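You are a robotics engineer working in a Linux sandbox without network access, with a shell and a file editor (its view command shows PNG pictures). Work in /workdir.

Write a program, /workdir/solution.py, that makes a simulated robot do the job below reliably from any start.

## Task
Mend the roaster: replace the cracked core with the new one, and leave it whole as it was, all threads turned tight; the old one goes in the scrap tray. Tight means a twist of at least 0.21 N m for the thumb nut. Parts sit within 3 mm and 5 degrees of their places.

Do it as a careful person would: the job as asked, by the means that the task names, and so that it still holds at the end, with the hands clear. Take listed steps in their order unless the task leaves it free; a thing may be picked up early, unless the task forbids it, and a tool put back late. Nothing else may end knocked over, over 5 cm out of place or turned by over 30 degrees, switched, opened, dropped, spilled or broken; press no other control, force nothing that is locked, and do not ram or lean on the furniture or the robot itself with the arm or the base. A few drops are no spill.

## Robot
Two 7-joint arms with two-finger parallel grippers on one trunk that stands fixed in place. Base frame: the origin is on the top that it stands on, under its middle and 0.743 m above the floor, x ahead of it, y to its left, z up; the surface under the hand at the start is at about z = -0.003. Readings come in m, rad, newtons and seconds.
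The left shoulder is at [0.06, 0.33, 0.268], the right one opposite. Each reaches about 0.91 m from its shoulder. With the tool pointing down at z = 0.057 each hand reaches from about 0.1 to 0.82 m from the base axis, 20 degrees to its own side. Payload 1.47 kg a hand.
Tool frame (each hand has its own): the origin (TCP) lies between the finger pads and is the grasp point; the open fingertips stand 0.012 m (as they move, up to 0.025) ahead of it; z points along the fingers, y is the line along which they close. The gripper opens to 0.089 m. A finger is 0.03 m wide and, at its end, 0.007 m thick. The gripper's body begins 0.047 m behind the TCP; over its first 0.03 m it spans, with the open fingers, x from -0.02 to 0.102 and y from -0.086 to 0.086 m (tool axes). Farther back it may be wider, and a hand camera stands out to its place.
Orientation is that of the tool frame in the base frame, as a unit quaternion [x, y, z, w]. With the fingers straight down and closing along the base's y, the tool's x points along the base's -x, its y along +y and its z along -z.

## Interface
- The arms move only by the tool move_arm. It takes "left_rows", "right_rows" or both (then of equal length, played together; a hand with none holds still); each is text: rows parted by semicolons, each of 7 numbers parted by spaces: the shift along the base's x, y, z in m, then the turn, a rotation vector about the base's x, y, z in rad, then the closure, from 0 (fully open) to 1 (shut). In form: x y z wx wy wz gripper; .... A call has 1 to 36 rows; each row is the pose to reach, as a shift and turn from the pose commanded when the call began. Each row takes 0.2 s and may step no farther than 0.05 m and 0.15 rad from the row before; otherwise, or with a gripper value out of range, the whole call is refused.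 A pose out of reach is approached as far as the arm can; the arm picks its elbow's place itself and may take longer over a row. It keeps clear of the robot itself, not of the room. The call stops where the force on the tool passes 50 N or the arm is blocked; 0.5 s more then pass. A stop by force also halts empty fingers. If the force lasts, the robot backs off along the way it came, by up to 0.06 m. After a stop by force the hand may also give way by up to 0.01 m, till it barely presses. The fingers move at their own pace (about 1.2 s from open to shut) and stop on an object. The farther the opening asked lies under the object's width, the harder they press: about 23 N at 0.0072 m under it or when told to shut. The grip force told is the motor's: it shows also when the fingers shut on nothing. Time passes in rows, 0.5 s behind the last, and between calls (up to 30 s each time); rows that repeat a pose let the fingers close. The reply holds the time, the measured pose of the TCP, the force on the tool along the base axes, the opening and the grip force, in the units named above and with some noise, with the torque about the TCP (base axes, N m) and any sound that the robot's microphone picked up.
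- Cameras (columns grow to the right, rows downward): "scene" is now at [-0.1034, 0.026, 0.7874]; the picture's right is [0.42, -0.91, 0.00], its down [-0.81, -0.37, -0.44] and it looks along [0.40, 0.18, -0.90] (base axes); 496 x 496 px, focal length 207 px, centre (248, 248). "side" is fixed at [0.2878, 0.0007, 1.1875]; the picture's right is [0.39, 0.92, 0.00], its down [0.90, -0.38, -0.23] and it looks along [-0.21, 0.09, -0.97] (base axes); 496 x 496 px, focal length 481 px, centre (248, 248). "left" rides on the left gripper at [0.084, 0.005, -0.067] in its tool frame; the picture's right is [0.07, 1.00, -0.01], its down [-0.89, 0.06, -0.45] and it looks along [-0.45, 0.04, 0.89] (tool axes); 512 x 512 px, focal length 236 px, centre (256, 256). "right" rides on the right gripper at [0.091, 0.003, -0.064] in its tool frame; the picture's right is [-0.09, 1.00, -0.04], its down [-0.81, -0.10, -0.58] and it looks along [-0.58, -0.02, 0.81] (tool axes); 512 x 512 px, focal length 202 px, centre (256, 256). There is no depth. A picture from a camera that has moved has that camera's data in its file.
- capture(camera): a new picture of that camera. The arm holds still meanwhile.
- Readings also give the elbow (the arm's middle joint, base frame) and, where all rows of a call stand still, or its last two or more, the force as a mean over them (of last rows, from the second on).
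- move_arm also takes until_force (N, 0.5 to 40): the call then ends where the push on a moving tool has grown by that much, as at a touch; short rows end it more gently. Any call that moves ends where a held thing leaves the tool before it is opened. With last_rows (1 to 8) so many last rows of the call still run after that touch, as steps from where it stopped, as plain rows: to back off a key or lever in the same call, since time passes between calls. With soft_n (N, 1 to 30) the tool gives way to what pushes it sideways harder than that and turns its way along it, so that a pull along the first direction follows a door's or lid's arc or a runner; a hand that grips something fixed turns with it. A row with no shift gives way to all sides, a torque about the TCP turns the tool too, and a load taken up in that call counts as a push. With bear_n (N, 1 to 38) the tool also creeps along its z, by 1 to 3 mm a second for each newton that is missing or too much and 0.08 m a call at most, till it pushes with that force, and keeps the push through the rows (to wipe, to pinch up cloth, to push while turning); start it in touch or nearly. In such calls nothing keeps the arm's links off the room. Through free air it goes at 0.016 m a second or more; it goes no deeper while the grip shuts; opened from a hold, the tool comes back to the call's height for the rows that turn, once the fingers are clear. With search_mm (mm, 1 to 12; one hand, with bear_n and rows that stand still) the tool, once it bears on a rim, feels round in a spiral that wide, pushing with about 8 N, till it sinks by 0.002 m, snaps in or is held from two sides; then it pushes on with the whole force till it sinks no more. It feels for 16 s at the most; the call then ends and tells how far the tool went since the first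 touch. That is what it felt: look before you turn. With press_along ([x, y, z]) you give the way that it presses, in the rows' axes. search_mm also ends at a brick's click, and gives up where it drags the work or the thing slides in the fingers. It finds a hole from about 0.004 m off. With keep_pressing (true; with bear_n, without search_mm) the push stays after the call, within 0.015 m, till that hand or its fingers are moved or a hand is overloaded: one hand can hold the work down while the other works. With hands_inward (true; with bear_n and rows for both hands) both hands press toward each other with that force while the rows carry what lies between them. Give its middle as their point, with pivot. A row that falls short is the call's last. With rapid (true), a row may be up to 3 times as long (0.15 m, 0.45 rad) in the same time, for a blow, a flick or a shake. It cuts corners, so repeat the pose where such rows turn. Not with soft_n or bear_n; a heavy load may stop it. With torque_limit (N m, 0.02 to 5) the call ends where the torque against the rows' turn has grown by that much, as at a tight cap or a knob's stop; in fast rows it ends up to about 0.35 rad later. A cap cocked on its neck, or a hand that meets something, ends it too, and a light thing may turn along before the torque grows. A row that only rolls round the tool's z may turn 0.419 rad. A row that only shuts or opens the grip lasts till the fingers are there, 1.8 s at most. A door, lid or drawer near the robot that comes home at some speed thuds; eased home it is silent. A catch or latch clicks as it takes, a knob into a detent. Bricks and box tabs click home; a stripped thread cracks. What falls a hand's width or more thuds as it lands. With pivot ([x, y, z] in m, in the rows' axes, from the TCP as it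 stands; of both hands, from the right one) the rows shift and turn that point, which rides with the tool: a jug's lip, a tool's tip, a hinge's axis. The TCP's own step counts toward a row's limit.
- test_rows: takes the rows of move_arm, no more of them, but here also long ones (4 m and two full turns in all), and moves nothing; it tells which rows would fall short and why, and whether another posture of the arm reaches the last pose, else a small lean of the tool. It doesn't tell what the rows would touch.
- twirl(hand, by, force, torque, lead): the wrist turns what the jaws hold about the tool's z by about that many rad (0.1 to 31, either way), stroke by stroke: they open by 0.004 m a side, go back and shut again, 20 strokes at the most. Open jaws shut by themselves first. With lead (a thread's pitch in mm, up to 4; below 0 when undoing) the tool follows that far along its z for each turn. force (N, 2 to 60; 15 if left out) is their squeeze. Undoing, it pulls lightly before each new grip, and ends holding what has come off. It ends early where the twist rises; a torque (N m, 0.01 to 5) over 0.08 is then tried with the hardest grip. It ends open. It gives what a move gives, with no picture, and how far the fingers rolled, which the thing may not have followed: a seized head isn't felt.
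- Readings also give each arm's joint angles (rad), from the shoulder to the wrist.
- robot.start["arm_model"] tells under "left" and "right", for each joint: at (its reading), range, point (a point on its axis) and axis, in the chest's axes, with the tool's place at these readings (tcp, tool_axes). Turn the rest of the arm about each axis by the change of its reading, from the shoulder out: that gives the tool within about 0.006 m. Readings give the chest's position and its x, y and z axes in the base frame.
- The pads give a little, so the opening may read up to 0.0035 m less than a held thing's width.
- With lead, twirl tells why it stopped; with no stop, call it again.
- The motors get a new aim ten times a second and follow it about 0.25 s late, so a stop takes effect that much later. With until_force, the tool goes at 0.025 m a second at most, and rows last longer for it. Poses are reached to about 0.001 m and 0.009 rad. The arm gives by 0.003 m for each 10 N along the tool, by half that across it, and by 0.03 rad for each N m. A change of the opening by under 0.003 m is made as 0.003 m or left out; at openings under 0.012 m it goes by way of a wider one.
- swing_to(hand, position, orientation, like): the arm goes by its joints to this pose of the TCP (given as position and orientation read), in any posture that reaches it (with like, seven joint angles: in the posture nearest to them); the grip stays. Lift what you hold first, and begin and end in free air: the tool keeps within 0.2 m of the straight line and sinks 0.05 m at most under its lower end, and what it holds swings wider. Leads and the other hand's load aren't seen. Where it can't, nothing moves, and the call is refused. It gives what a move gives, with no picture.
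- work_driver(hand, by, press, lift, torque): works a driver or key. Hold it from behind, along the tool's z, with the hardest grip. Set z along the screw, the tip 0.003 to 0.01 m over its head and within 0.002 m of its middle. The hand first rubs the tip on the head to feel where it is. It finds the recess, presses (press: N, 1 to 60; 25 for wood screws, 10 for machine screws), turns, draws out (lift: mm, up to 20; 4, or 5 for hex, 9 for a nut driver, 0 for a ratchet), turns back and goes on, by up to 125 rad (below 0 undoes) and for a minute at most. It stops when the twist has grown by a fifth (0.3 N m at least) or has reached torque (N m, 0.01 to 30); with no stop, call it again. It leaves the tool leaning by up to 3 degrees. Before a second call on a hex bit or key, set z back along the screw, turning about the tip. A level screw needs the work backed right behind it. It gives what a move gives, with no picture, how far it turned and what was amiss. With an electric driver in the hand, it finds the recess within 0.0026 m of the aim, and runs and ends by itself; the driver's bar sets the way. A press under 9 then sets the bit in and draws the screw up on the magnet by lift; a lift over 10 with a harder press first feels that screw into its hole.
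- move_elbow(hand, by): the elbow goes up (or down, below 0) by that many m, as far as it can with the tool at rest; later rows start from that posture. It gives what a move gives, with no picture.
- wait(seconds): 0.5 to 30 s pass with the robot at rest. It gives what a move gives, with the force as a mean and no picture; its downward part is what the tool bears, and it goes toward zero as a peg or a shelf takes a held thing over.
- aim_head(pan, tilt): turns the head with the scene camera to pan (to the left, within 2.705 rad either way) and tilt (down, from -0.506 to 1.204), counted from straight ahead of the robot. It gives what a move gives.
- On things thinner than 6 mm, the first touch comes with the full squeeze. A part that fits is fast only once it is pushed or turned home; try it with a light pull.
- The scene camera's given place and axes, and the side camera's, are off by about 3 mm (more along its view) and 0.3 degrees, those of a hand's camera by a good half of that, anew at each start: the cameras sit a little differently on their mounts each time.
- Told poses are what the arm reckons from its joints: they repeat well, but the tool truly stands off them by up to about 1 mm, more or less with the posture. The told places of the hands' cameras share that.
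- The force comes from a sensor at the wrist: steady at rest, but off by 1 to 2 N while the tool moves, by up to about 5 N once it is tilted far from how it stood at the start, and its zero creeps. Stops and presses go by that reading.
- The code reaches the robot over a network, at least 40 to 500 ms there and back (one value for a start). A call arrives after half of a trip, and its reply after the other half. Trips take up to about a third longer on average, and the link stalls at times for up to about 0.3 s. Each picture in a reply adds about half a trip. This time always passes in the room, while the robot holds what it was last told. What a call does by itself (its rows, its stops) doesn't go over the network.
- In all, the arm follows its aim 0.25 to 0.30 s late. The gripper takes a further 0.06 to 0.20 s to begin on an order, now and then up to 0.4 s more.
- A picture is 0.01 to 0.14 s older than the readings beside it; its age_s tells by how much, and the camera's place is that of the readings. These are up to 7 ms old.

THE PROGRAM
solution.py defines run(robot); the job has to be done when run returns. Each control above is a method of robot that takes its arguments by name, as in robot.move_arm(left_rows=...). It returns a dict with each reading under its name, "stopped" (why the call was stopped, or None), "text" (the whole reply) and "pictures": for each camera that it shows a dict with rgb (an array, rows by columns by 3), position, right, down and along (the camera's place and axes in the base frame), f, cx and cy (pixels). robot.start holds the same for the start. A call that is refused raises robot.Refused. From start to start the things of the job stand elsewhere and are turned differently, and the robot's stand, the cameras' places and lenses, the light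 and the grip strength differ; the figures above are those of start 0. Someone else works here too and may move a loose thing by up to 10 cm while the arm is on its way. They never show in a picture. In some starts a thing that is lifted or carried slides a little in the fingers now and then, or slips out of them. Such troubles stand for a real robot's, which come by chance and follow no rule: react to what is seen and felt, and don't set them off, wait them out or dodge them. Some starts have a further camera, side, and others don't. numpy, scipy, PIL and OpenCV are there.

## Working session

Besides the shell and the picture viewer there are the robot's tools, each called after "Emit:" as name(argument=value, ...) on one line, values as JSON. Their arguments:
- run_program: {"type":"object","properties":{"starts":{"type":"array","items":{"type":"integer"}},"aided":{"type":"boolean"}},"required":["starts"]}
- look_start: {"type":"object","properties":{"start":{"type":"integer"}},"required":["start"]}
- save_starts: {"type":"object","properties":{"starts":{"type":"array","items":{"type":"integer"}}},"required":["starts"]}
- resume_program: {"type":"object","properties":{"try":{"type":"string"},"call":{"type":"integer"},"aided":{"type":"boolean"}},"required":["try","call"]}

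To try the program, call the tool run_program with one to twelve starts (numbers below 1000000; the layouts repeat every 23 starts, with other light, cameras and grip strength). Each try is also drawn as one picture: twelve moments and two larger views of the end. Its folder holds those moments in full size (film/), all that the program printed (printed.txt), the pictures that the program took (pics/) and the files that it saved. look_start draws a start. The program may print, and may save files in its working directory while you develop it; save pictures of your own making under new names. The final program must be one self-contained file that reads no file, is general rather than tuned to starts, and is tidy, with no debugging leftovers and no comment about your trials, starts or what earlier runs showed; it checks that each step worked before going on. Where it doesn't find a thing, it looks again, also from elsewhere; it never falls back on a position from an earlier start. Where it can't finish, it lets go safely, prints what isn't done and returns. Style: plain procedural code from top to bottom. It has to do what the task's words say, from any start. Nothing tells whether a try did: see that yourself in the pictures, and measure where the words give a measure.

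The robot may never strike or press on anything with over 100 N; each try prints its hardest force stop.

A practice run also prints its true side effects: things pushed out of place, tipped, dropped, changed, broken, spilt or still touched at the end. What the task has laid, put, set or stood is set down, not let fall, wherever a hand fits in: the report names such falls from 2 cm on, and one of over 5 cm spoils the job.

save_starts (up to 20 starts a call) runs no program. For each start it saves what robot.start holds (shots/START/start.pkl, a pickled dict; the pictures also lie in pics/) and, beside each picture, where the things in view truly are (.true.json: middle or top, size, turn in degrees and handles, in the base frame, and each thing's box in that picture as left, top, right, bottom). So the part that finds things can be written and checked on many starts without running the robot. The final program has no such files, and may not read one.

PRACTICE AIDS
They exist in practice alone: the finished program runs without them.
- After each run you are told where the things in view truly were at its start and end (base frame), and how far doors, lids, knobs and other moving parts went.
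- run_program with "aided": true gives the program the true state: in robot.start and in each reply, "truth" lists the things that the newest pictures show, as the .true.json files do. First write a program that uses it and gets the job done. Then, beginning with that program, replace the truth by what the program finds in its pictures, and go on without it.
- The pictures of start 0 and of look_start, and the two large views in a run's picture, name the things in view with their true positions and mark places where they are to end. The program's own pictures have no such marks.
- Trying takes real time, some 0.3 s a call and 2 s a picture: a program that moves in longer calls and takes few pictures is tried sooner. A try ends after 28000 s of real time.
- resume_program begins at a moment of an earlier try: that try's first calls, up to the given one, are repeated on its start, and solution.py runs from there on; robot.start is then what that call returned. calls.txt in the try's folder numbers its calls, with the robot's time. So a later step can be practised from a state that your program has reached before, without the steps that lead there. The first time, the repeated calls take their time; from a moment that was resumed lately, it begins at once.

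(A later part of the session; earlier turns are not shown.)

```bash
cd /workdir && cat src/30_pictures.py src/35_parts.py src/36_fitting.py
```

```text
# ---------------------------------------------------------------- pictures

def project(view, points):
    """Pixels of points; those behind the camera fall far outside the picture."""
    local = (points - view["position"]) @ view["axes"]
    pixels = view["centre"] + view["f"] * local[..., :2] / np.maximum(local[..., 2:], 1e-4)
    return np.where(local[..., 2:] > 1e-4, np.clip(pixels, -9999, 9999), -9999)


def rays(view, pixels):
    flat = (np.asarray(pixels, float) - view["centre"]) / view["f"]
    return np.concatenate([flat, np.ones_like(flat[..., :1])], -1) @ view["axes"].T


def on_plane(view, pixels, z):
    """Where the rays through pixels meet the level plane at height z."""
    ray = rays(view, pixels)
    return view["position"] + ray * (z - view["position"][2]) / np.minimum(ray[..., 2:], -1e-3)


def sample(image, pixels, outside=0.0):
    """The image's values at pixels, interpolated."""
    pixels = pixels.astype(np.float32)
    spread = pixels.reshape(-1, pixels.shape[-2], 2)
    values = cv2.remap(image.astype(np.float32, copy=False), spread, None, cv2.INTER_LINEAR,
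                       borderValue=(outside,) * 4)
    return values.reshape(pixels.shape[:-1] + image.shape[2:])


def tones(rgb):
    """Log brightness, redness and blueness; the last two barely change with the light."""
    red, green, blue = cv2.split(np.log(rgb + 8))
    return np.dstack([(red + green + blue) / 3, red - green, blue - (red + green) / 2])


def finger_blocks(gap):
    """Blocks round the fingers and the gripper's body, in tool axes."""
    tip, blocks = tip_reach(gap), [block([0, 0], -0.05, 0.02, 0.045, 0.07, foot=-0.15)]
    for way in (1, -1):
        for top, inner, width in ((0.0, 0.0, 0.0075), (0.012, 0.0, 0.011), (0.03, 0.0, 0.018),
                                  (0.042, 0.002, 0.036), (0.056, 0.002, 0.055)):
            blocks.append(block([0, way * (gap / 2 + inner + width / 2)], tip - top, 0,
                                0.03 + 0.08 * top, width, foot=-0.07))
    return blocks


def covered(view, hits):
    """A mask of the pixels whose rays hit something, by a test on unit rays."""
    rows, columns = view["smooth"].shape[:2]
    ray = rays(view, np.stack(np.meshgrid(np.arange(1.5, columns, 4), np.arange(1.5, rows, 4)), -1))
    mask = hits(ray / np.linalg.norm(ray, axis=2, keepdims=True)).astype(np.float32)
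    return cv2.resize(cv2.dilate(mask, np.ones((3, 3))), (columns, rows), interpolation=cv2.INTER_NEAREST)


def robot_balls(camera):
    """Balls round the mast and the arms, leaving out the camera's own hand."""
    balls = [MAST_BALLS[:-1]]
    for hand in ARMS:
        outfit = hand_balls(hand, ARMS[hand]["gap"])
        centres, radii = arm_balls(hand, outfit=outfit[:0] if hand == camera else outfit)
        balls.append(np.c_[centres[0], 1.1 * radii])
    return np.vstack(balls)


def meets_balls(eye, ray, balls, length=np.inf):
    """Which unit rays from an eye meet a ball within their length."""
    offsets, radii = balls[:, :3] - eye, balls[:, 3]
    distances = np.linalg.norm(offsets, axis=1)
    seen = distances > radii + 0.012
    tangents = np.sqrt(distances[seen] ** 2 - radii[seen] ** 2)
    return ((ray @ offsets[seen].T > tangents) & (tangents < length)).any(-1)


def meets_fingers(view, ray):
    eye, ray = (view["position"] - view["tcp"]) @ view["tool"], (ray @ view["tool"])[..., None, :]
    x, y, _, half_length, half_width, radius, foot, top = np.array(view["fingers"]).T
    half = np.c_[half_length + radius, half_width + radius, (top - foot) / 2] / np.abs(ray)
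    middle = (np.c_[x, y, (top + foot) / 2] - eye) / ray
    return (np.maximum((middle - half).max(-1), 0) < (middle + half).min(-1)).any(-1)


def as_view(camera, picture):
    """A picture with its camera's place, its edges, its tones and what the robot hides."""
    smooth = cv2.GaussianBlur(picture["rgb"].astype(np.float32), (0, 0), 0.7)
    dx, dy = (cv2.Sobel(smooth, -1, *order, scale=0.15) for order in ((1, 0), (0, 1)))
    power = (dx * dx + dy * dy).sum(2, keepdims=True)
    grain = max(2.2 * np.sqrt(np.percentile(power, 35)), 2.5)
    field = np.dstack([(dx * dx - dy * dy).sum(2), 2 * (dx * dy).sum(2)]) / (power + 9 * grain ** 2)
    view = {"camera": camera, "position": np.array(picture["position"]), "f": picture["f"],
            "axes": np.transpose([picture[key] for key in ("right", "down", "along")]),
            "centre": np.array([picture["cx"], picture["cy"]]) - 0.5, "smooth": smooth, "grain": grain,
            "field": cv2.GaussianBlur(field.astype(np.float32), (0, 0), 1.2), "balls": robot_balls(camera),
            "arms": {hand: dict(arm) for hand, arm in ARMS.items()}}
    robot = covered(view, lambda ray: meets_balls(view["position"], ray, view["balls"]))
    if camera in ARMS:
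        arm = ARMS[camera]
        view.update(tcp=arm["position"], tool=arm["tool"], fingers=finger_blocks(arm["gap"]),
                    position=view["position"] + arm["tool"] @ arm["mount"])
        if arm["gap"] > FULL_GAP - 0.0004 and len(arm["mounts"]) < 5:
            calibrate(view)
        robot += covered(view, lambda ray: meets_fingers(view, ray))
    view["tones"] = np.where(robot[..., None] > 0, np.nan, tones(smooth))
    return view


def look(camera):
    return as_view(camera, call("capture", camera=camera)["pictures"][camera])


# ------------------------------------------------------------ part models

# Each kind of part is described at the nominal size, from the middle of its foot:
#   solids  blocks that it fills
#   edges   points, with their directions, on the edges that show in a picture
#   walls   upright round walls (radius, foot, top), whose outline shows as well
#   cues    pairs of points, with the way in which the first one's tone differs
#   balls   balls round it, for when it is carried
#   grip    how far from its axis and above its foot the fingertips go
#   width, opening   how wide it is there, and how wide the fingers come
#   entry, play      how far above its seat it begins to fit closely, and how closely
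#   berth   the room that it wants round its axis on the table
BRIGHTER, REDDER, YELLOWER = (2.0, 0.0, 0.0), (0.0, 3.0, 0.0), (0.0, 0.0, -2.5)
ROD_X = 0.0728


def ring(radius, z, x=0.0, count=None):
    angles = np.linspace(0, 2 * np.pi, count or int(np.clip(radius * 2200, 14, 56)), endpoint=False)
    cos, sin, zero = np.cos(angles), np.sin(angles), np.zeros_like(angles)
    return np.c_[x + radius * cos, radius * sin, zero + z, -sin, cos, zero]


def line(first, second, count):
    return np.c_[np.linspace(first, second, count), np.tile(np.subtract(second, first), (count, 1))]


def cue(first, second, tone):
    return np.c_[ring(*first, count=10)[:, :3], ring(*second, count=10)[:, :3], np.tile(tone, (10, 1))]


FINGER_EDGES = np.vstack([line([-0.011, 0.04435, 0.01036], [0.011, 0.04435, 0.01036], 10),
                          line([-0.01437, 0.04435, -0.018], [-0.01437, 0.04435, 0.006], 10),
                          line([0.016, 0.0468, 0.0092], [0.016, 0.0499, 0.0092], 8),
                          line([0.016, 0.05113, -0.005], [0.016, 0.05113, 0.006], 8)])
KINDS = {
    "base": dict(
        solids=[block([0, 0], 0.03, 0.0815, foot=0)],
        edges=[ring(0.0816, 0.03), ring(0.0515, 0.033), ring(0.021, 0.04)], walls=[],
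        cues=[cue((0.098, 0.0), (0.072, 0.03), YELLOWER)]),
    "rod": dict(
        solids=[block([0, 0], 0.18, 0.003, foot=0)],
        edges=[ring(0.00205, 0.181, count=24)], walls=[(0.0027, 0.05, 0.175)], cues=[]),
    "core": dict(
        solids=[block([0, 0], 0.123, 0.029, foot=0)],
        edges=[ring(0.0291, 0.123), ring(0.0228, 0.1226), ring(0.0292, 0.001)],
        walls=[(0.0294, 0.005, 0.118)],
        cues=[cue((0.026, 0.123), (0.016, 0.123), BRIGHTER)],
        balls=[[0, 0, z, 0.035] for z in (0.02, 0.06, 0.1)],
        grip=(0.0, 0.094), width=0.058, opening=FULL_GAP, entry=0.01, play=0.0014, berth=0.1),
    "jacket": dict(
        solids=[block([0, 0], 0.129, 0.0578, foot=0), block([0, 0], 0.161, 0.0283, foot=0)],
        edges=[ring(0.0284, 0.161), ring(0.0238, 0.1605), ring(0.058, 0.1285), ring(0.0594, 0.001)],
        walls=[(0.059, 0.005, 0.122)],
        cues=[cue((0.051, 0.13), (0.026, 0.161), REDDER)],
        balls=[[*point[:3], 0.028] for point in ring(0.04, 0.02, count=6)] + [[0, 0, 0.09, 0.068]],
        grip=(0.0, 0.135), width=0.0566, opening=FULL_GAP, entry=0.012, play=0.002, berth=0.13),
    "yoke": dict(
        solids=[block([0, 0], 0.0108, 0, 0.175, 0.0254, foot=0), block([0, 0], 0.0108, 0.0432, foot=0)],
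        edges=[ring(0.0432, 0.0108)[np.r_[4:25, 32:53]], ring(0.032, 0.0108, count=24)]
        + [line([way * 0.046, y, 0.0108], [way * 0.084, y, 0.0108], 10)
           for way in (1, -1) for y in (0.0127, -0.0127)]
        + [line([x, -0.01, 0.0108], [x, 0.01, 0.0108], 8) for x in (0.0875, -0.0875)],
        walls=[],
        cues=[cue((0.053, 0.0108), (0.0375, 0.0108), BRIGHTER)],
        balls=[[0, 0, 0.005, 0.044], [0.07, 0, 0.005, 0.022], [-0.07, 0, 0.005, 0.022]],
        grip=(0.061, 0.0015), width=0.0254, opening=0.044, entry=0.0212, play=0.0016, berth=0.11),
    "nut": dict(
        solids=[block([0, 0], 0.0158, 0.0125, foot=0)],
        edges=[ring(0.0125, 0.0158, count=36), ring(0.003, 0.0158, count=20)], walls=[],
        cues=[cue((0.008, 0.0158), (0.0, 0.0158), BRIGHTER), cue((0.008, 0.0158), (0.022, 0.0158), YELLOWER)],
        balls=[[0, 0, 0.008, 0.015]],
        grip=(0.0, 0.0015), width=0.026, opening=0.038, entry=0.0104, play=0.001, berth=0.05),
    "lid": dict(
        solids=[block([0, 0], 0.01, 0.0309, foot=0), block([0, 0], 0.0325, 0.011, foot=0)],
        edges=[ring(0.0309, 0.01), ring(0.0109, 0.0325), ring(0.008, 0.036)], walls=[],
        cues=[cue((0.023, 0.012), (0.004, 0.036), BRIGHTER)],
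        balls=[[0, 0, 0.015, 0.032]],
        grip=(0.0, 0.0222), width=0.022, opening=0.044, entry=0.0073, play=0.0012, berth=0.06),
}
# The parts from the bottom up, each with its kind, its seat on the base and the part that locates it.
PARTS = {"base": ("base", [0, 0, 0], "base"),
         "first rod": ("rod", [ROD_X, 0, 0], "base"),
         "second rod": ("rod", [-ROD_X, 0, 0], "base"),
         "cracked core": ("core", [0, 0, 0.03], "base"),
         "new core": ("core", [0, 0, 0.03], "base"),
         "jacket": ("jacket", [0, 0, 0.03], "base"),
         "yoke": ("yoke", [0, 0, 0.1598], "base"),
         "first nut": ("nut", [ROD_X, 0, 0.1706], "first rod"),
         "second nut": ("nut", [-ROD_X, 0, 0.1706], "second rod"),
         "lid": ("lid", [0, 0, 0.1837], "jacket")}


def kind_of(name):
    return KINDS[PARTS[name][0]]


def parts_that_are(where):
    return [name for name in PARTS if name in THINGS and THINGS[name]["where"] == where]


def pose_of(name, view=None):
    """Where a part's foot is, and its axes: now, or when a picture was taken."""
    thing = THINGS[name]
    if thing["where"] not in ARMS:
        return thing["place"], thing["axes"]
    arm = (ARMS if view is None else view["arms"])[thing["where"]]
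    return arm["position"] + arm["tool"] @ thing["place"], arm["tool"] @ thing["axes"]


def on_part(name, points):
    """Points of a part's model in the base frame."""
    place, axes = pose_of(name)
    return place + STATE["scale"] * np.asarray(points) @ axes.T


def seat_of(name):
    support = PARTS[name][2]
    return on_part(support, np.subtract(PARTS[name][1], PARTS[support][1]))


def set_pose(name, place, axes, where=None):
    """Note a part's pose, and where it is: seated, loose, or in a hand and then in its tool's frame."""
    where, scale = where or THINGS[name]["where"], STATE["scale"]
    blocks = []
    for _, _, _, half_length, half_width, radius, _, top in scale * np.array(kind_of(name)["solids"]):
        if axes[2, 2] > 0.98:
            blocks.append(block(place, place[2] + top, radius, 2 * half_length, 2 * half_width, bearing(axes[:, 0])))
        else:
            middle, extent = place + axes[:, 2] * top / 2, radius + half_length
            height = abs(axes[2, 2]) * top / 2 + extent * np.hypot(*axes[:2, 2])
            blocks.append(block(middle, middle[2] + height, extent, top, 0, bearing(axes[:, 2])))
    if where in ARMS:
        tool = ARMS[where]["tool"]
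        place, axes = (place - ARMS[where]["position"]) @ tool, tool.T @ axes
    THINGS[name] = {"where": where, "place": place, "axes": axes, "blocks": blocks}


# ----------------------------------------------------------- finding parts

def hidden(view, points):
    """Which points lie behind a part, behind the robot or outside the picture."""
    toward = view["position"] - points
    length = np.linalg.norm(toward, axis=1, keepdims=True)
    toward /= length
    steps = np.cumsum(np.geomspace(0.002, 0.012, 45))[:, None, None]
    trail = points + steps * toward
    ahead = (trail - view["position"]) @ view["axes"][:, 2] > 0.02
    blocked = np.zeros(ahead.shape, bool)
    for name in THINGS:
        place, axes = pose_of(name, view)
        local = (trail - place) @ axes / STATE["scale"]
        blocked |= block_distances(local, kind_of(name)["solids"]).min(2) < -0.0007
    if view["camera"] in ARMS:
        local = (trail - view["tcp"]) @ view["tool"]
        blocked |= block_distances(local, view["fingers"]).min(2) < 0.0005
    outside = (np.abs(project(view, points) - view["centre"]) > view["centre"] - 3).any(1)
    return (blocked & ahead).any(0) | outside | meets_balls(view["position"], -toward, view["balls"], length)


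def outline(name, view):
    """The points, with directions, where a part should show an edge in a picture."""
    place, axes = pose_of(name)
    eye = (view["position"] - place) @ axes / STATE["scale"]
    rows = list(kind_of(name)["edges"])
    for radius, foot, top in kind_of(name)["walls"]:
        if apart(eye, UP) > 1.15 * radius:
            for way in (1, -1):
                limb = radius * heading(bearing(eye) + way * np.arccos(radius / apart(eye, UP)))
                rows.append(line(limb + UP * foot, limb + UP * top, 10))
    rows = np.vstack(rows)
    rows = np.c_[on_part(name, rows[:, :3]), rows[:, 3:] @ axes.T]
    return rows[~hidden(view, rows[:, :3])]


def nearest_edges(view, pixels, normals, window):
    """How far along its normal each pixel has an edge, and whether it has one at all."""
    offsets = np.arange(-window - 0.5, window + 0.6, 0.5)
    across = pixels[:, None] + offsets[:, None] * normals[:, None]
    strength, crosswise = (
        np.linalg.norm(sample(view["smooth"], across + step) - sample(view["smooth"], across - step), axis=2)
        for step in (0.6 * normals[:, None], 0.6 * normals[:, None, ::-1] * [1, -1]))
    before, here, after = strength[:, :-2], strength[:, 1:-1], strength[:, 2:]
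    peaks = (here >= before) & (here > after) & (here > 2 * crosswise[:, 1:-1]) & (here > view["grain"])
    merit = peaks * np.sqrt(here) / (1 + (offsets[1:-1] / window) ** 2)
    best = np.arange(len(pixels)), merit.argmax(1)
    bend = np.minimum(before - 2 * here + after, -1e-6)
    return (offsets[1:-1] + np.clip(0.25 * (before - after) / bend, -0.25, 0.25))[best], peaks[best]


def edge_support(view, points, further):
    """For each set of points, how much edge runs from them toward their further points."""
    pixels = project(view, points)
    x, y = np.moveaxis(project(view, further) - pixels, -1, 0)
    field = sample(view["field"], pixels)
    return ((field[..., 0] * (y * y - x * x) - field[..., 1] * 2 * x * y) / (x * x + y * y + 1e-12)).sum(-1)


def settle(outlines, spread, frame, pivot):
    """The motion that lays outlines on the edges in their pictures.

    The spread tells how far they may be off: three shifts and three turns in
    the frame's axes, and their growth. Gives the share of the outlines that
    has an edge, the seven changes, and a function that moves points by them.
    """
    normals = [project(view, rows[:, :3] + 1e-3 * rows[:, 3:]) - project(view, rows[:, :3])
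               for view, rows in outlines]
    normals = [n[:, ::-1] * [1, -1] / np.linalg.norm(n, axis=1, keepdims=True) for n in normals]
    units = np.diag(spread)[np.flatnonzero(spread)]

    def carried(guess, points):
        change = guess @ units
        turn = np.swapaxes(about(change[..., 3:6] @ frame.T), -1, -2)
        growth = 1 + change[..., None, 6:]
        return pivot + change[..., None, :3] @ frame.T + (points - pivot) @ turn * growth

    def pixels(guess):
        return [project(view, carried(guess, rows[:, :3])) for view, rows in outlines]

    def edges(guess, window):
        found = [nearest_edges(view, spots, normal, window)
                 for (view, _), spots, normal in zip(outlines, pixels(guess), normals)]
        return map(np.concatenate, zip(*found))

    def refined(guess):
        here = np.vstack(pixels(guess))
        slopes = np.stack([((np.vstack(pixels(guess + step)) - here) * np.vstack(normals)).sum(1) / 0.01
                           for step in 0.01 * np.eye(len(units))], 1)
        for window in (5, 5, 4, 3, 3, 2, 2, 2):
            offsets, found = edges(guess, window)
            weighed = slopes.T * (0.4 * found / (1 + (3 * offsets / window) ** 2))
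            guess = guess + np.linalg.solve(weighed @ slopes + np.eye(len(units)), weighed @ offsets - guess)
        offsets, found = edges(guess, 2)
        return np.mean(found * np.exp(-(offsets / 1.2) ** 2)), guess

    guesses, support = STATE["dice"].normal(size=(3000, len(units))), 0.0
    for view, rows in outlines:
        some = rows[::len(rows) // 80 + 1]
        support = support + edge_support(view, carried(guesses, some[:, :3]),
                                         carried(guesses, some[:, :3] + 1e-3 * some[:, 3:]))
    starts = [np.zeros(len(units)), *guesses[np.argsort(-support)[:5]]]
    share, best = max(map(refined, starts), key=lambda result: result[0] - 0.003 * result[1] @ result[1])
    return share, best @ units, lambda point: carried(best, point[None])[0]


def fit(names, views, spread, frame=np.eye(3), pivot=None, least=0.5):
    """Correct the poses of parts, as one, by pictures.

    Gives the share of their outline that was seen; under the least share they
    are left as they were.
    """
    outlines = [(view, np.vstack([outline(name, view) for name in names])) for view in views]
    outlines = [(view, rows) for view, rows in outlines if len(rows) >= 15]
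    if not outlines:
        return 0.0
    share, change, carried = settle(outlines, spread, frame, pose_of(names[0])[0] if pivot is None else pivot)
    if share >= least:
        for name in names:
            place, axes = pose_of(name)
            set_pose(name, carried(place), about(frame @ change[3:6]) @ axes)
        STATE["scale"] *= 1 + change[6]
    return share


def calibrate(view):
    """Correct a hand camera's place by where it shows the wide open fingers."""
    arm = ARMS[view["camera"]]
    rows = np.vstack([FINGER_EDGES, FINGER_EDGES * [1, -1, 1, 1, -1, 1]])
    rows = np.c_[view["tcp"] + rows[:, :3] @ view["tool"].T, rows[:, 3:] @ view["tool"].T]
    share, change, _ = settle([(view, rows)], [0.0022] * 3 + [0] * 4, view["tool"], view["tcp"])
    if share > 0.68:
        arm["mounts"].append(arm["mount"] - change[:3])
        view["position"] += view["tool"] @ (np.median(arm["mounts"], axis=0) - arm["mount"])
        arm["mount"] = np.median(arm["mounts"], axis=0)


def is_round(names):
    return not {"base", "yoke"} & set(names)


def level_spread(names, shift, turn=0.04, rise=0.0, growth=0.0):
    return [shift, shift, rise, 0, 0, 0 if is_round(names) else turn, growth]


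def move_model(names, place, axes):
    """Give the first part a new pose; the others go with it."""
    old_place, old_axes = pose_of(names[0])
    turn = axes @ old_axes.T
    for name in names:
        own_place, own_axes = pose_of(name)
        set_pose(name, place + turn @ (own_place - old_place), turn @ own_axes)


def likeness(names, views, places):
    """For each place, how much the pictures' tones look like the topmost parts standing there."""
    place, axes = pose_of(names[0])
    scores = []
    central = [name for name in names if apart(pose_of(name)[0], place) < 0.02]
    for name in central[central.index("jacket") if "jacket" in central else -1:]:
        for rows in kind_of(name)["cues"]:
            pairs = (on_part(name, rows[:, :6].reshape(-1, 3)) - place) @ axes
            seen = np.stack([sample(view["tones"], project(view, places[:, None] + pairs), np.nan)
                             for view in views])
            votes = np.tanh(((seen[:, :, ::2] - seen[:, :, 1::2]) * rows[:, 6:]).sum(3))
            scores.append(np.nansum(votes, (0, 2)) / np.maximum(np.isfinite(votes).sum((0, 2)), len(rows)))
    return (np.mean(scores, 0) + np.min(scores, 0)) / 2


def best_turn(names, views):
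    """The turn about their axis at which the parts' edges agree best with the pictures."""
    place, axes = pose_of(names[0])
    turns = about(np.outer(np.radians(np.arange(-90, 90, 1.5)), UP))
    support = 0.0
    for name in names:
        rows = np.vstack(kind_of(name)["edges"])
        ends = [place + (on_part(name, points) - place) @ turns.transpose(0, 2, 1)
                for points in (rows[:, :3], rows[:, :3] + 1e-3 * rows[:, 3:])]
        support = support + sum(edge_support(view, *ends) for view in views)
    return turns[np.argmax(support)] @ axes


def find(names, views, places, growth=0.0, least=0.6):
    """Look for parts that stand upright at any of some places; True where they are seen."""
    before = best = dict(THINGS), STATE["scale"]
    for name in set(names) - set(THINGS):
        set_pose(name, STATE["scale"] * np.array(PARTS[name][1]), np.eye(3), "seated" if names[1:] else "loose")
    supposed, scores = dict(THINGS), likeness(names, views, places)
    for _ in range(6):
        if scores.max() < 0.15:
            break
        place = places[scores.argmax()]
        scores[apart(places.T, place) < 0.015] = -1
        move_model(names, place, about(UP * bearing(pose_of(names[0])[1][:, 0])))
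        fit(names, views, level_spread(names, 0.004, turn=0, growth=growth), least=0.0)
        if not is_round(names):
            move_model(names, pose_of(names[0])[0], best_turn(names, views))
        share = fit(names, views, level_spread(names, 0.002, rise=0.001, growth=growth), least=0.0)
        if share >= least and likeness(names, views, pose_of(names[0])[0][None]) > 0.15:
            least, best = share, (dict(THINGS), STATE["scale"])
        THINGS.update(supposed)
        STATE["scale"] = before[1]
    THINGS.clear()
    THINGS.update(best[0])
    STATE["scale"] = best[1]
    return best is not before


def places_round(centre, reach, step):
    """A level grid of places within some reach of a centre."""
    ticks = np.arange(-reach, reach + step / 2, step)
    offsets = np.stack(np.meshgrid(ticks, ticks, [0.0]), -1).reshape(-1, 3)
    return centre + offsets[np.linalg.norm(offsets, axis=1) <= reach]
```

```bash
cd /workdir && cat src/40_room.py src/50_looking.py
```

```text
# ---------------------------------------------------------------- the room

CELL = 0.005
GRID = np.stack(np.meshgrid(np.arange(-0.7, 0.9, CELL), np.arange(-1.0, 1.0, CELL), indexing="ij"), -1)
TABLE_LENGTH, TABLE_DEPTH = 1.18, 0.715
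WALL_GAP, FENCE_GAP = 0.065, 0.02
CLUTTER_HEIGHT, TRAY_FLOOR, TRAY_RIM = 0.29, 0.004, 0.03


def grid_at(z):
    return np.dstack([GRID, np.full(GRID.shape[:2], z)])


def fit_table(views):
    """The middle and turn of the table, by its four edges in the head's pictures."""
    mounts = np.array([[0.06, 0.36], [0.06, -0.36]])
    reach = np.array([TABLE_DEPTH, TABLE_LENGTH]) / 2
    size = np.round(2 * reach / CELL).astype(int)
    images = [view["tones"] for view in views]
    near_mounts = grid_at(0)[(np.abs(GRID - [0.1, 0]) < [0.12, 0.4]).all(2)]
    colours = [np.nanmedian(sample(image, project(view, near_mounts), np.nan), axis=0)
               for view, image in zip(views, images)]

    def best_at(yaw):
        score = np.zeros(GRID.shape[:2], np.float32)
        flats = [sample(image, project(view, grid_at(STATE["table"]) @ about(UP * yaw).T), np.nan)
                 for view, image in zip(views, images)]
        for flat, colour in zip(flats, colours):
            flat = (flat - colour) * np.float32([0.3, 1.5, 1.0])
            unlike = np.sqrt((flat ** 2).sum(2))
            for axis in (0, 1):
                step = np.sqrt(((np.roll(flat, 2, axis) - np.roll(flat, -2, axis)) ** 2).sum(2))
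                step = step / (step + 0.12) - 0.2
                box = (size[1], 1) if axis == 0 else (1, size[0])
                for way in (1, -1):
                    inside = np.exp(-(np.roll(unlike, 3 * way, axis) / 0.25) ** 2)
                    edge = cv2.boxFilter(np.nan_to_num(step * inside), -1, box, normalize=False)
                    score += np.roll(edge, -way * (size[axis] // 2), axis)
        for mount in mounts @ about(UP * yaw)[:2, :2]:
            score[(np.abs(GRID - mount) > reach).any(2)] = -1
        score = cv2.GaussianBlur(score, (0, 0), 1.0)
        cell = np.unravel_index(score.argmax(), score.shape)
        return score[cell], yaw, tuple(about(UP * yaw) @ at_height(GRID[cell], 0))

    rough = max(best_at(yaw) for yaw in np.radians(np.arange(-24, 25, 2)))[1]
    _, yaw, middle = max(best_at(rough + turn) for turn in np.radians(np.arange(-1.5, 1.6, 0.5)))
    return np.array(middle), yaw if np.dot(middle, heading(yaw)) > 0.06 else yaw + np.pi


def inside(blocks, margin=0.0):
    """Which cells of the table lie under some blocks."""
    return block_distances(grid_at(STATE["table"] - 0.4), blocks).min(2) < margin


def depth_in(mask):
    """How far each cell lies within a mask."""
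    return cv2.distanceTransform(mask.astype(np.uint8), cv2.DIST_L2, 5) * CELL


def opened(mask, radius):
    """The parts of a mask that have room for a disc."""
    return depth_in(depth_in(mask) <= radius) <= radius


def set_out_room(middle, yaw):
    """Note the table, the walls beside it and the robot's feet on it."""
    back, left = heading(yaw), heading(yaw + np.pi / 2)
    SHAPES["table"] = [block(middle, STATE["table"], 0.3, TABLE_DEPTH, TABLE_LENGTH, yaw)]
    SHAPES["walls"] = [
        block(middle + back * (TABLE_DEPTH / 2 + FENCE_GAP + 0.5), 2.0, 0.0, 1.0, 4.0, yaw),
        block(middle + left * (TABLE_LENGTH / 2 + WALL_GAP + 0.5), 2.0, 0.0, 4.0, 1.0, yaw)]
    SHAPES["feet"] = [block([0, 0], 0.04, 0.052), block([-0.016, 0], 0.135, 0.005, 0.16, 0.05)] + [
        block(arm["shoulder"], 0.005, 0.0, 0.175, 0.135) for arm in ARMS.values()]
    STATE.update(back=back, top=inside(SHAPES["table"], -0.31) & ~inside(SHAPES["feet"], 0.005),
                 seen=np.zeros(GRID.shape[:2], bool), bare=np.zeros(GRID.shape[:2], bool))


def flat_tones(view, z):
    """A picture's tones on the grid at some height, without the robot and the known parts."""
    covers = np.zeros(view["tones"].shape[:2], np.uint8)
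    for name in THINGS:
        for _, _, _, half_length, half_width, radius, foot, top in kind_of(name)["solids"]:
            rims = [ring(half_width + radius + 0.005, height, end, 12)[:, :3]
                    for height in (foot, top) for end in (half_length, -half_length)]
            pixels = project(view, on_part(name, np.vstack(rims)))
            if np.abs(pixels).max() < 9999:
                cv2.fillConvexPoly(covers, cv2.convexHull(pixels.astype(np.int32)), 1)
    return sample(np.where(covers[..., None], np.nan, view["tones"]), project(view, grid_at(z)), np.nan)


def table_tone(flat):
    """The tone of the bare table in a flattened picture."""
    known = STATE["bare"] if STATE["bare"].any() else STATE["top"] & (np.linalg.norm(GRID, axis=2) < 0.3)
    known = known & np.isfinite(flat[..., 0])
    return np.median(flat[known], axis=0) if known.sum() > 50 else np.full(3, np.nan)


def add_to_map(view):
    """Note what a picture shows of the table: where it is bare, and where clutter stands."""
    flat = flat_tones(view, STATE["table"])
    steep = apart(GRID.T, view["position"]).T < 1.3 * view["position"][2]
    seen = np.isfinite(flat[..., 0]) & steep & STATE["top"]
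    light = np.nan_to_num(flat[..., 0])
    ripple = np.abs(light - cv2.blur(light * seen, (5, 5)) / (cv2.blur(1.0 * seen, (5, 5)) + 1e-6))
    unlike = np.linalg.norm((flat - table_tone(flat)) * [0.3, 2.0, 1.0], axis=2)
    bare = opened(seen & (ripple < 0.06) & (cv2.medianBlur(np.float32(np.nan_to_num(unlike)), 3) < 0.38), 0.02)
    pieces, count = ndimage.label(bare)
    bare &= np.bincount(pieces.ravel())[pieces] * CELL ** 2 > 0.008
    if np.isfinite(unlike).any():
        STATE["bare"] |= bare & (STATE["clutter"] > 0 if view["camera"] in ARMS else True)
        STATE["seen"] |= seen
    note_clutter()


def note_clutter():
    """Large patches that are neither bare nor explained count as tall things."""
    strange = STATE["seen"] & ~STATE["bare"] & ~inside(SHAPES["feet"] + SHAPES.get("tray", []), 0.02)
    clutter = opened(strange, 0.04)
    clutter = strange & (depth_in(~clutter) < 0.02)
    STATE["clutter"] = np.minimum(depth_in(~clutter), 1.0) - depth_in(clutter)


def clutter_distances(points):
    """The distance to the clutter, whose upper part leans back as a standing leaflet does."""
    places = points - 0.28 * np.clip(points[..., 2:] - 0.1, 0, 0.2) * STATE["back"]
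    cells = (places[..., 1::-1] - GRID[0, 0, ::-1]) / CELL
    return corner_distance(sample(STATE["clutter"], cells, 1.0), points[..., 2] - CLUTTER_HEIGHT)


def spot_tray(view):
    """Find the blue scrap tray in a picture."""
    floor, rim = (flat_tones(view, STATE["table"] + z) for z in (TRAY_FLOOR, TRAY_RIM))
    blueness = [(flat - table_tone(floor)) @ [0.0, -1.0, 1.0] for flat in (floor, rim)]
    pieces, count = ndimage.label(opened((np.minimum(*blueness) > 0.55) & STATE["top"], 0.008))
    for piece in 1 + np.argsort(-np.bincount(pieces.ravel())[1:])[:3]:
        cells = GRID[pieces == piece].astype(np.float32)
        middle, size, turn = cv2.minAreaRect(cells)
        if 0.1 < min(size) and max(size) < 0.21 and len(cells) * CELL ** 2 > 0.4 * np.prod(size):
            SHAPES["tray"] = [block(middle, STATE["table"] + TRAY_RIM, 0.015, *size, np.radians(turn))]
            STATE["tray"] = at_height(middle, STATE["table"] + TRAY_FLOOR)
            return True
    return False


# ----------------------------------------------------------- looking about

YAWS = np.linspace(-np.pi, np.pi, 16, endpoint=False)


def view_plan(target, height, shift=0.0):
    """A plan that brings a hand's camera over a place, and then sideways by a shift."""
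    columns = np.vstack([np.c_[centres[0], radii + 0.03][:UPPER_ARM] for centres, radii in map(arm_balls, ARMS)])
    ways, costs = [], []
    for tool in map(pointing_down, YAWS):
        for back in (-0.05, 0.03):
            middle = at_height(target, height) + back * tool[:, 0]
            ways.append([(middle + way * shift / 2 * tool[:, 1], tool) for way in (1, -1)])
            eye = middle + tool @ ARMS["left"]["eye"]
            costs.append(0.03 * meets_balls(eye, (target - eye) / np.linalg.norm(target - eye), columns))
    costs = costs + STATE["dice"].uniform(0, 0.004, len(ways))
    plans = [best_plan(hand, ways, outfit_of(hand), costs=costs, tries=200) for hand in ARMS]
    return max(filter(None, plans), key=lambda plan: plan["score"], default=None)


def seek(what, spotted, wanted):
    """Look at the most wanted places of the table in turn, until a picture shows the thing."""
    wanted = np.float32(wanted * STATE["top"] * (STATE["clutter"] > -0.1))
    for _ in range(12):
        target = grid_at(STATE["table"]).reshape(-1, 3)[cv2.GaussianBlur(wanted, (0, 0), 12).argmax()]
        distances = apart(GRID.T, target).T
        wanted[distances < 0.12] *= 0.4
        plan = view_plan(target, 0.26) or view_plan(target, 0.36)
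        if plan:
            travel(plan)
            view = look(plan["hand"])
            if spotted(view):
                return
            wanted[np.isfinite(flat_tones(view, STATE["table"])[..., 0]) & (distances < 0.22)] *= 0.1
    raise Setback(f"the {what} is nowhere to be seen")


def vacant(name, places):
    """Those of some places on the table where no other part is known to stand."""
    keep = sample(STATE["top"], (places[:, 1::-1] - GRID[0, 0, ::-1]) / CELL) > 0
    for other in set(THINGS) - {name}:
        keep &= np.linalg.norm(places - pose_of(other)[0], axis=1) > 0.02
    return places[keep]


def take_stock(view):
    """Map what a picture shows; True once the tray and the new core are both known."""
    if "tray" not in STATE:
        spot_tray(view)
    if "new core" not in THINGS:
        find(["new core"], [view], vacant("new core", grid_at(STATE["table"])[STATE["top"]][::2]))
    add_to_map(view)
    return "tray" in STATE and "new core" in THINGS


def measure_roaster():
    """Take the roaster's size and the table's height from two pictures side by side."""
    whole = parts_that_are("seated")
    for height in (0.27, 0.31, 0.35):
        plan = view_plan(on_part("base", UP * 0.17), height, 0.1)
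        if plan is None:
            continue
        travel(plan)
        views = [look(plan["hand"])]
        move(plan["hand"], *plan["way"][1])
        views.append(look(plan["hand"]))
        if (fit(whole, views, level_spread(whole, 0.004, 0.02, 0.003, 0.01), least=0.6) >= 0.6
                or find(whole, views[1:], places_round(pose_of("base")[0], 0.13, 0.004))):
            if fit(whole, views, level_spread(whole, 0.001, 0.01, 0.003, 0.015), least=0.65) >= 0.65:
                STATE["table"] = SHAPES["table"][0][-1] = pose_of("base")[0][2]
                return views
    raise Setback("the roaster cannot be made out from near by")


def survey(robot):
    """Find the table, the roaster, the new core and the tray."""
    for hand in ARMS:
        as_view(hand, robot.start["pictures"][hand])
    views = [as_view("scene", robot.start["pictures"]["scene"])]
    outside = [name for name in PARTS if "core" not in name]
    for pan in (0.0, 0.9, -0.9, 2.2, -2.2):
        call("aim_head", pan=pan, tilt=1.2)
        views.append(look("scene"))
        if find(outside, views[-2:], places_round(UP * STATE["table"], 0.7, 0.008), growth=0.04):
            break
    else:
        raise Setback("the roaster is nowhere to be seen")
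    set_out_room(*fit_table(views))
    for view in views:
        take_stock(view)
    if not [take_stock(view) for view in measure_roaster()][-1]:
        near = np.exp(-(apart(GRID.T, 0.15 * STATE["back"]).T / 0.6) ** 2)
        seek("new core" if "tray" in STATE else "scrap tray", take_stock, (1.05 - STATE["seen"]) * near)


def recheck_roaster(views, detail):
    """Correct the roaster's pose, then that of one of its parts; True where it has stayed put."""
    seated, before = parts_that_are("seated"), pose_of(detail)[0]
    if fit(seated, views, level_spread(seated, 0.0015, 0.012, 0.001), least=0.55) < 0.55:
        places = places_round(pose_of("base")[0], 0.13, 0.004)
        if not find(seated, views[-1:], places):
            seek("roaster", lambda view: find(seated, [view], places), nearness(pose_of("base")[0]))
        return False
    fit([detail], views, level_spread([detail], 0.0007, 0.01), least=0.6)
    return apart(before, pose_of(detail)[0]) < 0.012


def nearness(place):
    return np.exp(-apart(GRID.T, place).T / 0.1)


def recheck_part(name, views):
    """Correct the pose of a part that is to be picked up; True where it has stayed put."""
    if THINGS[name]["where"] == "seated":
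        return recheck_roaster(views, name)
    before = pose_of(name)[0]
    if fit([name], views, level_spread([name], 0.003, 0.04, 0.001), least=0.6) < 0.6:
        if not find([name], views[-1:], vacant(name, places_round(before, 0.15, 0.003))):
            relocate(name)
            return False
        return len(views) == 1 and apart(before, pose_of(name)[0]) < 0.012
    return apart(before, pose_of(name)[0]) < 0.012


def recheck_hold(name, view):
    """Correct how a part sits in the fingers."""
    arm, turn = ARMS[view["camera"]], 0.0 if is_round([name]) else 0.008
    pads = arm["position"] + 0.018 * arm["tool"][:, 2]
    pitch = 0.004 if PARTS[name][0] in ("nut", "lid") else 0.03
    for spread in ([0.0004, 0.0003, 0.002, 0.004, pitch, turn, 0], [0.003, 0.0005, 0.005, 0.01, 0.12, turn, 0]):
        if fit([name], [view], spread, arm["tool"], pads, least=0.62) >= 0.62:
            return True
    return False


def relocate(name):
    """Find a part again that has fallen or has been moved."""
    before = at_height(pose_of(name)[0], STATE["table"])
    del THINGS[name]

    def spotted(view):
        middle = at_height(view["tcp"], STATE["table"])
        return find([name], [view], vacant(name, places_round(middle, 0.28, 0.003)))

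    seek(name, spotted, nearness(before))
```

```bash
cd /workdir && cat src/60_handling.py src/70_nuts.py src/80_job.py
```

```text
# ---------------------------------------------------------------- handling

FACET = np.pi / 6
# The ways to take each kind of part, best first: the hand's lean and, on a thread, its stroke.
STYLES = {"nut": [(0.0, 10 * FACET), (0.0, 8 * FACET), (0.0, 6 * FACET), (0.0, 4 * FACET),
                  (0.22, 4 * FACET), (0.42, 4 * FACET), (0.48, 2 * FACET)]}
PLAIN_STYLES = [(0.0, 0.0), (0.25, 0.0), (0.45, 0.0)]


def nominal_hold(name, lean, end):
    """A part's pose in the tool's frame when it is taken with a lean, from one end."""
    kind, tool = kind_of(name), pointing_down(end, lean)
    aside, above = STATE["scale"] * np.array(kind["grip"])
    tips = np.array([0.02 * lean, 0.0, tip_reach(STATE["scale"] * kind["width"])])
    spot = UP * (above + (0.015 - tips[0]) * np.sin(lean)) - aside * heading(end)
    return tips - spot @ tool, tool.T


def hold_of(name):
    return THINGS[name]["place"], THINGS[name]["axes"]


def hand_pose(hold, place, yaw):
    """The tool's pose that has a held part upright at a place."""
    tool = about(UP * yaw) @ hold[1].T
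    return place - tool @ hold[0], tool


def parking_spots(name, hands):
    """Some bare places for a part within reach of the hands, each with its drawback."""
    berth = kind_of(name)["berth"]
    room = np.minimum(depth_in(STATE["bare"]) + 0.015, STATE["clutter"])
    room = np.minimum(room, block_distances(grid_at(-0.4), obstacles(("table", name))).min(2))
    score = np.minimum(room - berth, 0.0) * 4 + np.minimum(room - berth, 0.03)
    score -= 0.1 * np.abs(apart(GRID.T, pose_of("base")[0]).T - 0.15 - berth)
    for hand in ARMS:
        reach = apart(GRID.T, ARMS[hand]["shoulder"]).T
        score -= np.maximum(0.18 - reach, 0) + (hand in hands) * np.maximum(np.abs(reach - 0.43) - 0.18, 0)
    score[room < 0.75 * berth] = -np.inf
    spots = []
    while len(spots) < 6 and score.max() > -np.inf:
        cell = np.unravel_index(score.argmax(), score.shape)
        spots.append((at_height(GRID[cell], STATE["table"]), -0.3 * score[cell]))
        score[apart(GRID.T, GRID[cell]).T < 0.07] = -np.inf
    return spots


def plan_at(hand, name, hold, where, stroke=0.0):
    """A plan to take a part where it is, or to put it: seated, in the tray, aside or midway."""
    yaws, skip, rise = YAWS, ["table", name], 0.09
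    if where == "seated":
        spots, skip = [(seat_of(name), 0.0)], parts_that_are("seated")
        rise = max(0.06, on_part("base", UP * 0.205)[2] - seat_of(name)[2])
        turns = {"yoke": [0.0], "core": np.add.outer([0, np.pi], [-0.8, -0.5, -0.25, 0.25, 0.5, 0.8]).ravel()}
        yaws = bearing(pose_of("base")[1][:, 0]) + np.array(turns.get(PARTS[name][0], YAWS))
    elif where == "loose":
        spots = [(pose_of(name)[0], 0.0)]
        yaws = YAWS if is_round([name]) else [bearing(pose_of(name)[1][:, 0])]
    elif where == "tray":
        spots, skip = [(STATE["tray"], 0.0)], ["table", "tray"]
    else:
        spots, yaws = parking_spots(name, [hand] if where == "aside" else list(ARMS)), YAWS[::2]
    choices = [(spot, yaw, cost) for spot, cost in spots for yaw in yaws
               if 0.12 < apart(spot, ARMS[hand]["shoulder"]) < 0.8]
    turns = np.linspace(0, stroke, 5) if stroke and where == "seated" else [0.0]
    ways = [[hand_pose(hold, spot + UP * rise, yaw)] + [hand_pose(hold, spot, yaw + turn) for turn in turns]
            for spot, yaw, _ in choices]
    plan = ways and best_plan(hand, ways, hand_balls(hand, kind_of(name)["opening"]), skip,
                              np.array([choice[2] for choice in choices]))
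    if not plan:
        return None
    spot, yaw, _ = choices[plan["index"]]
    return {**plan, "hold": hold, "spot": spot, "yaw": yaw, "rise": rise, "stroke": stroke, "where": where}


def plans_at(name, where, way=1):
    """For the best style that serves at a place, the plans of each hand, best first."""
    for lean, stroke in STYLES.get(PARTS[name][0], PLAIN_STYLES) if where == "seated" else PLAIN_STYLES:
        plans = [plan_at(hand, name, nominal_hold(name, lean, end), where, way * stroke)
                 for hand in ARMS for end in ([0.0] if is_round([name]) else [0.0, np.pi])]
        if any(plans):
            return sorted(filter(None, plans), key=lambda plan: -plan["score"])
    raise Setback(f"no hand can get at the {name}")


def choose_grip(name, goal):
    """A plan to take a part so that it can go straight to its goal, or else midway between the arms."""
    here = THINGS[name]["where"]
    if goal == "seated":
        for ending in plans_at(name, goal, -1):
            plan = plan_at(ending["hand"], name, ending["hold"], here, -ending["stroke"])
            if plan:
                return plan, goal
        return plans_at(name, here)[0], "midway"
    plans = plans_at(name, here)
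    for plan in plans:
        if plan_at(plan["hand"], name, plan["hold"], goal):
            return plan, goal
    return plans[0], "midway"


def reach_for(name, plan):
    """Put the open fingers round a part; False where it has turned out to be elsewhere."""
    hand, kind = plan["hand"], kind_of(name)
    if abs(ARMS[hand]["gap"] - kind["opening"]) > 0.003:
        move(hand, gap=kind["opening"])
    travel(plan)
    views, over = [], STATE["scale"] * (kind["solids"][-1][-1] - kind["grip"][1]) + 0.014
    for _ in range(2):
        views.append(look(hand))
        if not recheck_part(name, views):
            return False
        yaw = plan["yaw"] if is_round([name]) else bearing(pose_of(name)[1][:, 0])
        if abs(wrapped(yaw - plan["yaw"])) > 0.2:
            return False
        move(hand, *hand_pose(plan["hold"], pose_of(name)[0] + UP * over, yaw))
    target = hand_pose(plan["hold"], pose_of(name)[0], yaw)[0]
    if lower(hand, ARMS[hand]["position"][2] - target[2], 0.004):
        if ARMS[hand]["position"][2] > target[2] + 0.003:
            raise Setback(f"the fingers met something above the {name}")
        rise(hand, 0.001)
    set_pose(name, pose_of(name)[0], about(UP * yaw))
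    return True


def pick(name, goal):
    """Take a part up; gives the plan that was used and the place that the part can go to."""
    for _ in range(4):
        plan, next_place = choose_grip(name, goal)
        hand = plan["hand"]
        if reach_for(name, plan):
            break
    else:
        raise Setback(f"the {name} is never where it was last seen")
    move(hand, gap=0.0)
    if not grips(hand, name):
        raise Setback(f"the fingers did not close on the {name}")
    if plan["where"] == "seated" and plan["stroke"]:
        unscrew(name, plan)
    set_pose(name, *pose_of(name), hand)
    THINGS[name]["place"][1] = 0.0
    lift(name, plan)
    return plan, next_place


def lift(name, plan):
    """Draw a part straight up, gently while it is in its seat."""
    gently = kind_of(name)["entry"] + 0.004 if plan["where"] == "seated" else 0.0
    if gently and rise(plan["hand"], gently, 0.003, until_force=9.0)["stopped"]:
        raise Setback(f"the {name} sticks in its seat")
    rise(plan["hand"], plan["rise"] - gently)


def let_go(name, plan, where):
    hand = plan["hand"]
    set_pose(name, *pose_of(name), where)
    move(hand, gap=kind_of(name)["opening"])
    rise(hand, 0.065)


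def set_down(name, plan):
    """Stand a held part on the table or in the tray."""
    hand, spot = plan["hand"], plan["spot"]
    view = look(hand)
    recheck_hold(name, view)
    if plan["where"] == "tray":
        if not spot_tray(view):
            seek("scrap tray", spot_tray, nearness(spot))
            return False
        if apart(STATE["tray"], spot) > 0.02:
            return False
    move(hand, *hand_pose(hold_of(name), spot + UP * 0.04, plan["yaw"]))
    touched = lower(hand, pose_of(name)[0][2] - spot[2] - 0.005, 0.004) or lower(hand, 0.012)
    if not touched or pose_of(name)[0][2] > spot[2] + 0.007:
        STATE["bare"] &= apart(GRID.T, spot).T > 0.04
        raise Setback(f"the {name} did not come down where it should")
    set_pose(name, at_height(pose_of(name)[0], spot[2]), about(UP * plan["yaw"]))
    let_go(name, plan, "loose")
    recheck_part(name, [look(hand)])
    return True


def insert(name, plan, proud):
    """Line a held part up with its seat and lower it in, feeling round where it rests on a rim."""
    hand, kind = plan["hand"], kind_of(name)
    views, entry = [], STATE["scale"] * kind["entry"]

    def line_up(offset=0.0):
        yaw = plan["yaw"] if is_round([name]) else bearing(pose_of("base")[1][:, 0])
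        move(hand, *hand_pose(hold_of(name), at_height(seat_of(name) + offset, pose_of(name)[0][2]), yaw))

    def height():
        return pose_of(name)[0][2] - seat_of(name)[2]

    for next_height in (entry + 0.022, entry + 0.004):
        views.append(look(hand))
        if not recheck_hold(name, views[-1]):
            raise Setback(f"the {name} sits askew in the fingers")
        if not recheck_roaster(views, PARTS[name][2]):
            rise(hand, plan["rise"] - height())
            return False
        line_up()
        if lower(hand, height() - next_height, 0.005):
            raise Setback(f"the {name} met something above its seat")
    for x, y in ((0, 0), (1, 0), (-1, 0), (0.5, 0.9), (-0.5, -0.9), (-0.5, 0.9), (0.5, -0.9), (2, 0), (-2, 0)):
        line_up(about(UP * plan["yaw"]) @ [x, y, 0] * kind["play"])
        if lower(hand, height() + 0.004) and height() < proud:
            return True
        rise(hand, 0.003)
    raise Setback(f"the {name} does not go into its seat")


def sits_right(name, views):
    """Whether pictures show a part down in its seat."""
    rest = [other for other in parts_that_are("seated") if other != name]
    fit(rest, views, level_spread(rest, 0.001, 0.01, 0.001))
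    share = fit([name], views, level_spread([name], 0.0015, 0.01, 0.002))
    return share >= 0.55 and np.linalg.norm(pose_of(name)[0] - seat_of(name)) < 0.003


def refit(name, plan):
    """Put a held part in its seat, and see that it is there."""
    if not insert(name, plan, THREAD_START + 0.0015 if plan["stroke"] else 0.002):
        return False
    if plan["stroke"]:
        screw_on(name, plan)
    let_go(name, plan, "seated")
    if not sits_right(name, [look(plan["hand"])]):
        raise Setback(f"the {name} does not sit right")
    return True


def bring(name, goal):
    """Get a part to its goal: aside, the tray, or seated."""
    for _ in range(3):
        taken, place = pick(name, goal)
        for _ in range(4):
            plan = plan_at(taken["hand"], name, hold_of(name), place, -taken["stroke"])
            if plan is None:
                place = "midway"
                continue
            travel(plan)
            if refit(name, plan) if place == "seated" else set_down(name, plan):
                break
        else:
            raise Setback(f"the {name} cannot be put down")
        if place == goal or goal == "aside":
            return
    raise Setback(f"the {name} cannot be brought to its place")


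# -------------------------------------------------------------- thumb nuts

LEAD = 0.001 / (2 * np.pi)  # m for each rad
THREAD_START = 0.0065       # how far above its seat a nut takes to the thread
TIGHT, FIRM = 0.24, 0.33    # N m: the least twist that counts, and the one aimed at


def turn_rows(hand, name, plan, angle, rise, shift=0.0):
    """Rows that carry the hand round a nut's axis."""
    arm, upright = ARMS[hand], plan["hold"][1][2, 2] < -0.999
    count = int(np.ceil(abs(angle) / (0.41 if upright else 0.14)))
    spoke = (arm["position"] - pose_of(name)[0]) * (not upright)
    return [[*(about(UP * angle * share) @ spoke - spoke + (UP * rise + shift) * share),
             0.0, 0.0, angle * share, arm["closure"]] for share in np.arange(1, count + 1) / count]


def turn_nut(name, plan, angle, press=0.0, **options):
    """Turn a gripped nut along its thread; gives how far the hand went, and the reply."""
    hand = plan["hand"]
    before, rolled = bearing(ARMS[hand]["tool"][:, 0]), ARMS[hand]["joints"][6]
    reply = play(hand, turn_rows(hand, name, plan, angle, LEAD * angle - press), **options)
    rolled = SIDE[hand] * (ARMS[hand]["joints"][6] - rolled)
    turned = rolled + wrapped(bearing(ARMS[hand]["tool"][:, 0]) - before - rolled)
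    place, axes = pose_of(name)
    set_pose(name, place + UP * LEAD * turned, about(UP * turned) @ axes)
    return turned, reply


def grip_anew(name, plan, turned):
    """Open, go back by what has been turned since the stroke's beginning, and shut again."""
    hand = plan["hand"]
    move(hand, gap=ARMS[hand]["gap"] + 0.009)
    rows = turn_rows(hand, name, plan, -turned, 0.0)
    miss = hand_pose(plan["hold"], pose_of(name)[0], plan["yaw"])[0] - ARMS[hand]["aim"] - rows[-1][:3]
    play(hand, turn_rows(hand, name, plan, -turned, 0.0, miss))
    set_pose(name, pose_of(name)[0], about(UP * plan["yaw"]))
    fit([name], [look(hand)], level_spread([name], 0.0004, rise=0.001), least=0.7)
    ARMS[hand]["idle"] = ARMS[hand]["force"][2], ARMS[hand]["moment"][2]
    position = hand_pose(plan["hold"], pose_of(name)[0], plan["yaw"])[0]
    if np.linalg.norm(position - ARMS[hand]["aim"]) > 0.0006:
        move(hand, position)
    move(hand, gap=0.0)
    if not grips(hand, name):
        raise Setback(f"the fingers did not close on the {name}")


def comes_away(hand):
    """Whether a gripped nut follows a light pull."""
    height = ARMS[hand]["position"][2]
    pull = height + 0.0025 - ARMS[hand]["aim"][2]
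    rise(hand, pull, rest=2)
    if ARMS[hand]["force"][2] > -2.0 and ARMS[hand]["position"][2] > height + 0.0012:
        return True
    rise(hand, -0.0025)
    return False


def unscrew(name, plan):
    """Turn a gripped nut until it is off its thread."""
    hand = plan["hand"]
    for _ in range(int(90 / plan["stroke"])):
        turned, _ = turn_nut(name, plan, plan["stroke"])
        place, axes = pose_of(name)
        start = ARMS[hand]["position"]
        if place[2] - seat_of(name)[2] > THREAD_START - 0.001 and comes_away(hand):
            set_pose(name, place + ARMS[hand]["position"] - start, axes)
            return
        grip_anew(name, plan, turned)
    raise Setback(f"the {name} does not come off")


def nip_up(name, plan):
    """Turn a nut on in small steps, feeling the twist; gives the turn and whether it is tight."""
    hand, turned, twists = plan["hand"], 0.0, []
    while turned > max(plan["stroke"], -1.6):
        turned += turn_nut(name, plan, -0.07, LEAD * -0.07)[0]
        twists.append(ARMS[hand]["moment"][2] - ARMS[hand]["idle"][1])
        if min(twists[-2:]) >= TIGHT and twists[-1] >= FIRM or len(twists) > 5 and max(twists) < 0.12:
            break
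    return turned, np.sum(np.array(twists) >= TIGHT) >= min(2, len(twists))


def screw_on(name, plan):
    """Run a nut that rests on the start of its thread down, and tighten it."""
    set_pose(name, *pose_of(name), "seated")
    total = 0.0
    while total > -90:
        turned, reply = turn_nut(name, plan, plan["stroke"], 0.0007 * (total > -7), torque_limit=0.16)
        total += min(turned, -1.0)
        stiff = reply["stopped"] or pose_of(name)[0][2] < seat_of(name)[2] - 0.0005
        grip_anew(name, plan, turned)
        if stiff:
            turned, tight = nip_up(name, plan)
            if tight:
                return
            grip_anew(name, plan, turned)
    raise Setback(f"the {name} does not come tight")


# ----------------------------------------------------------------- the job

STEPS = [("lid", "aside"), ("first nut", "aside"), ("second nut", "aside"), ("yoke", "aside"),
         ("jacket", "aside"), ("cracked core", "tray"), ("new core", "seated"), ("jacket", "seated"),
         ("yoke", "seated"), ("first nut", "seated"), ("second nut", "seated"), ("lid", "seated")]


def begin(robot):
    """Take in what the robot tells about itself."""
    for store in (STATE, ARMS, THINGS, SHAPES):
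        store.clear()
    STATE.update(robot=robot, table=-0.005, scale=1.02, dice=np.random.default_rng(0),
                 clutter=np.ones(GRID.shape[:2], np.float32))
    for hand in SIDE:
        model = robot.start["arm_model"][hand]
        ARMS[hand] = {"shoulder": np.add(robot.start["chest position"], model["point"][0]),
                      "range": np.transpose(model["range"]), "closure": 0.0, "mount": np.zeros(3), "mounts": []}
    take_in(robot.start)
    for hand, arm in ARMS.items():
        note_aim(hand, arm["position"], arm["tool"])
        arm["eye"] = (robot.start["pictures"][hand]["position"] - arm["position"]) @ arm["tool"]


def do_step(name, goal):
    if name == "cracked core":
        set_pose(name, seat_of(name), np.eye(3), "seated")
    bring(name, goal)


def run(robot):
    begin(robot)
    survey(robot)
    for name, goal in STEPS:
        do_step(name, goal)
```

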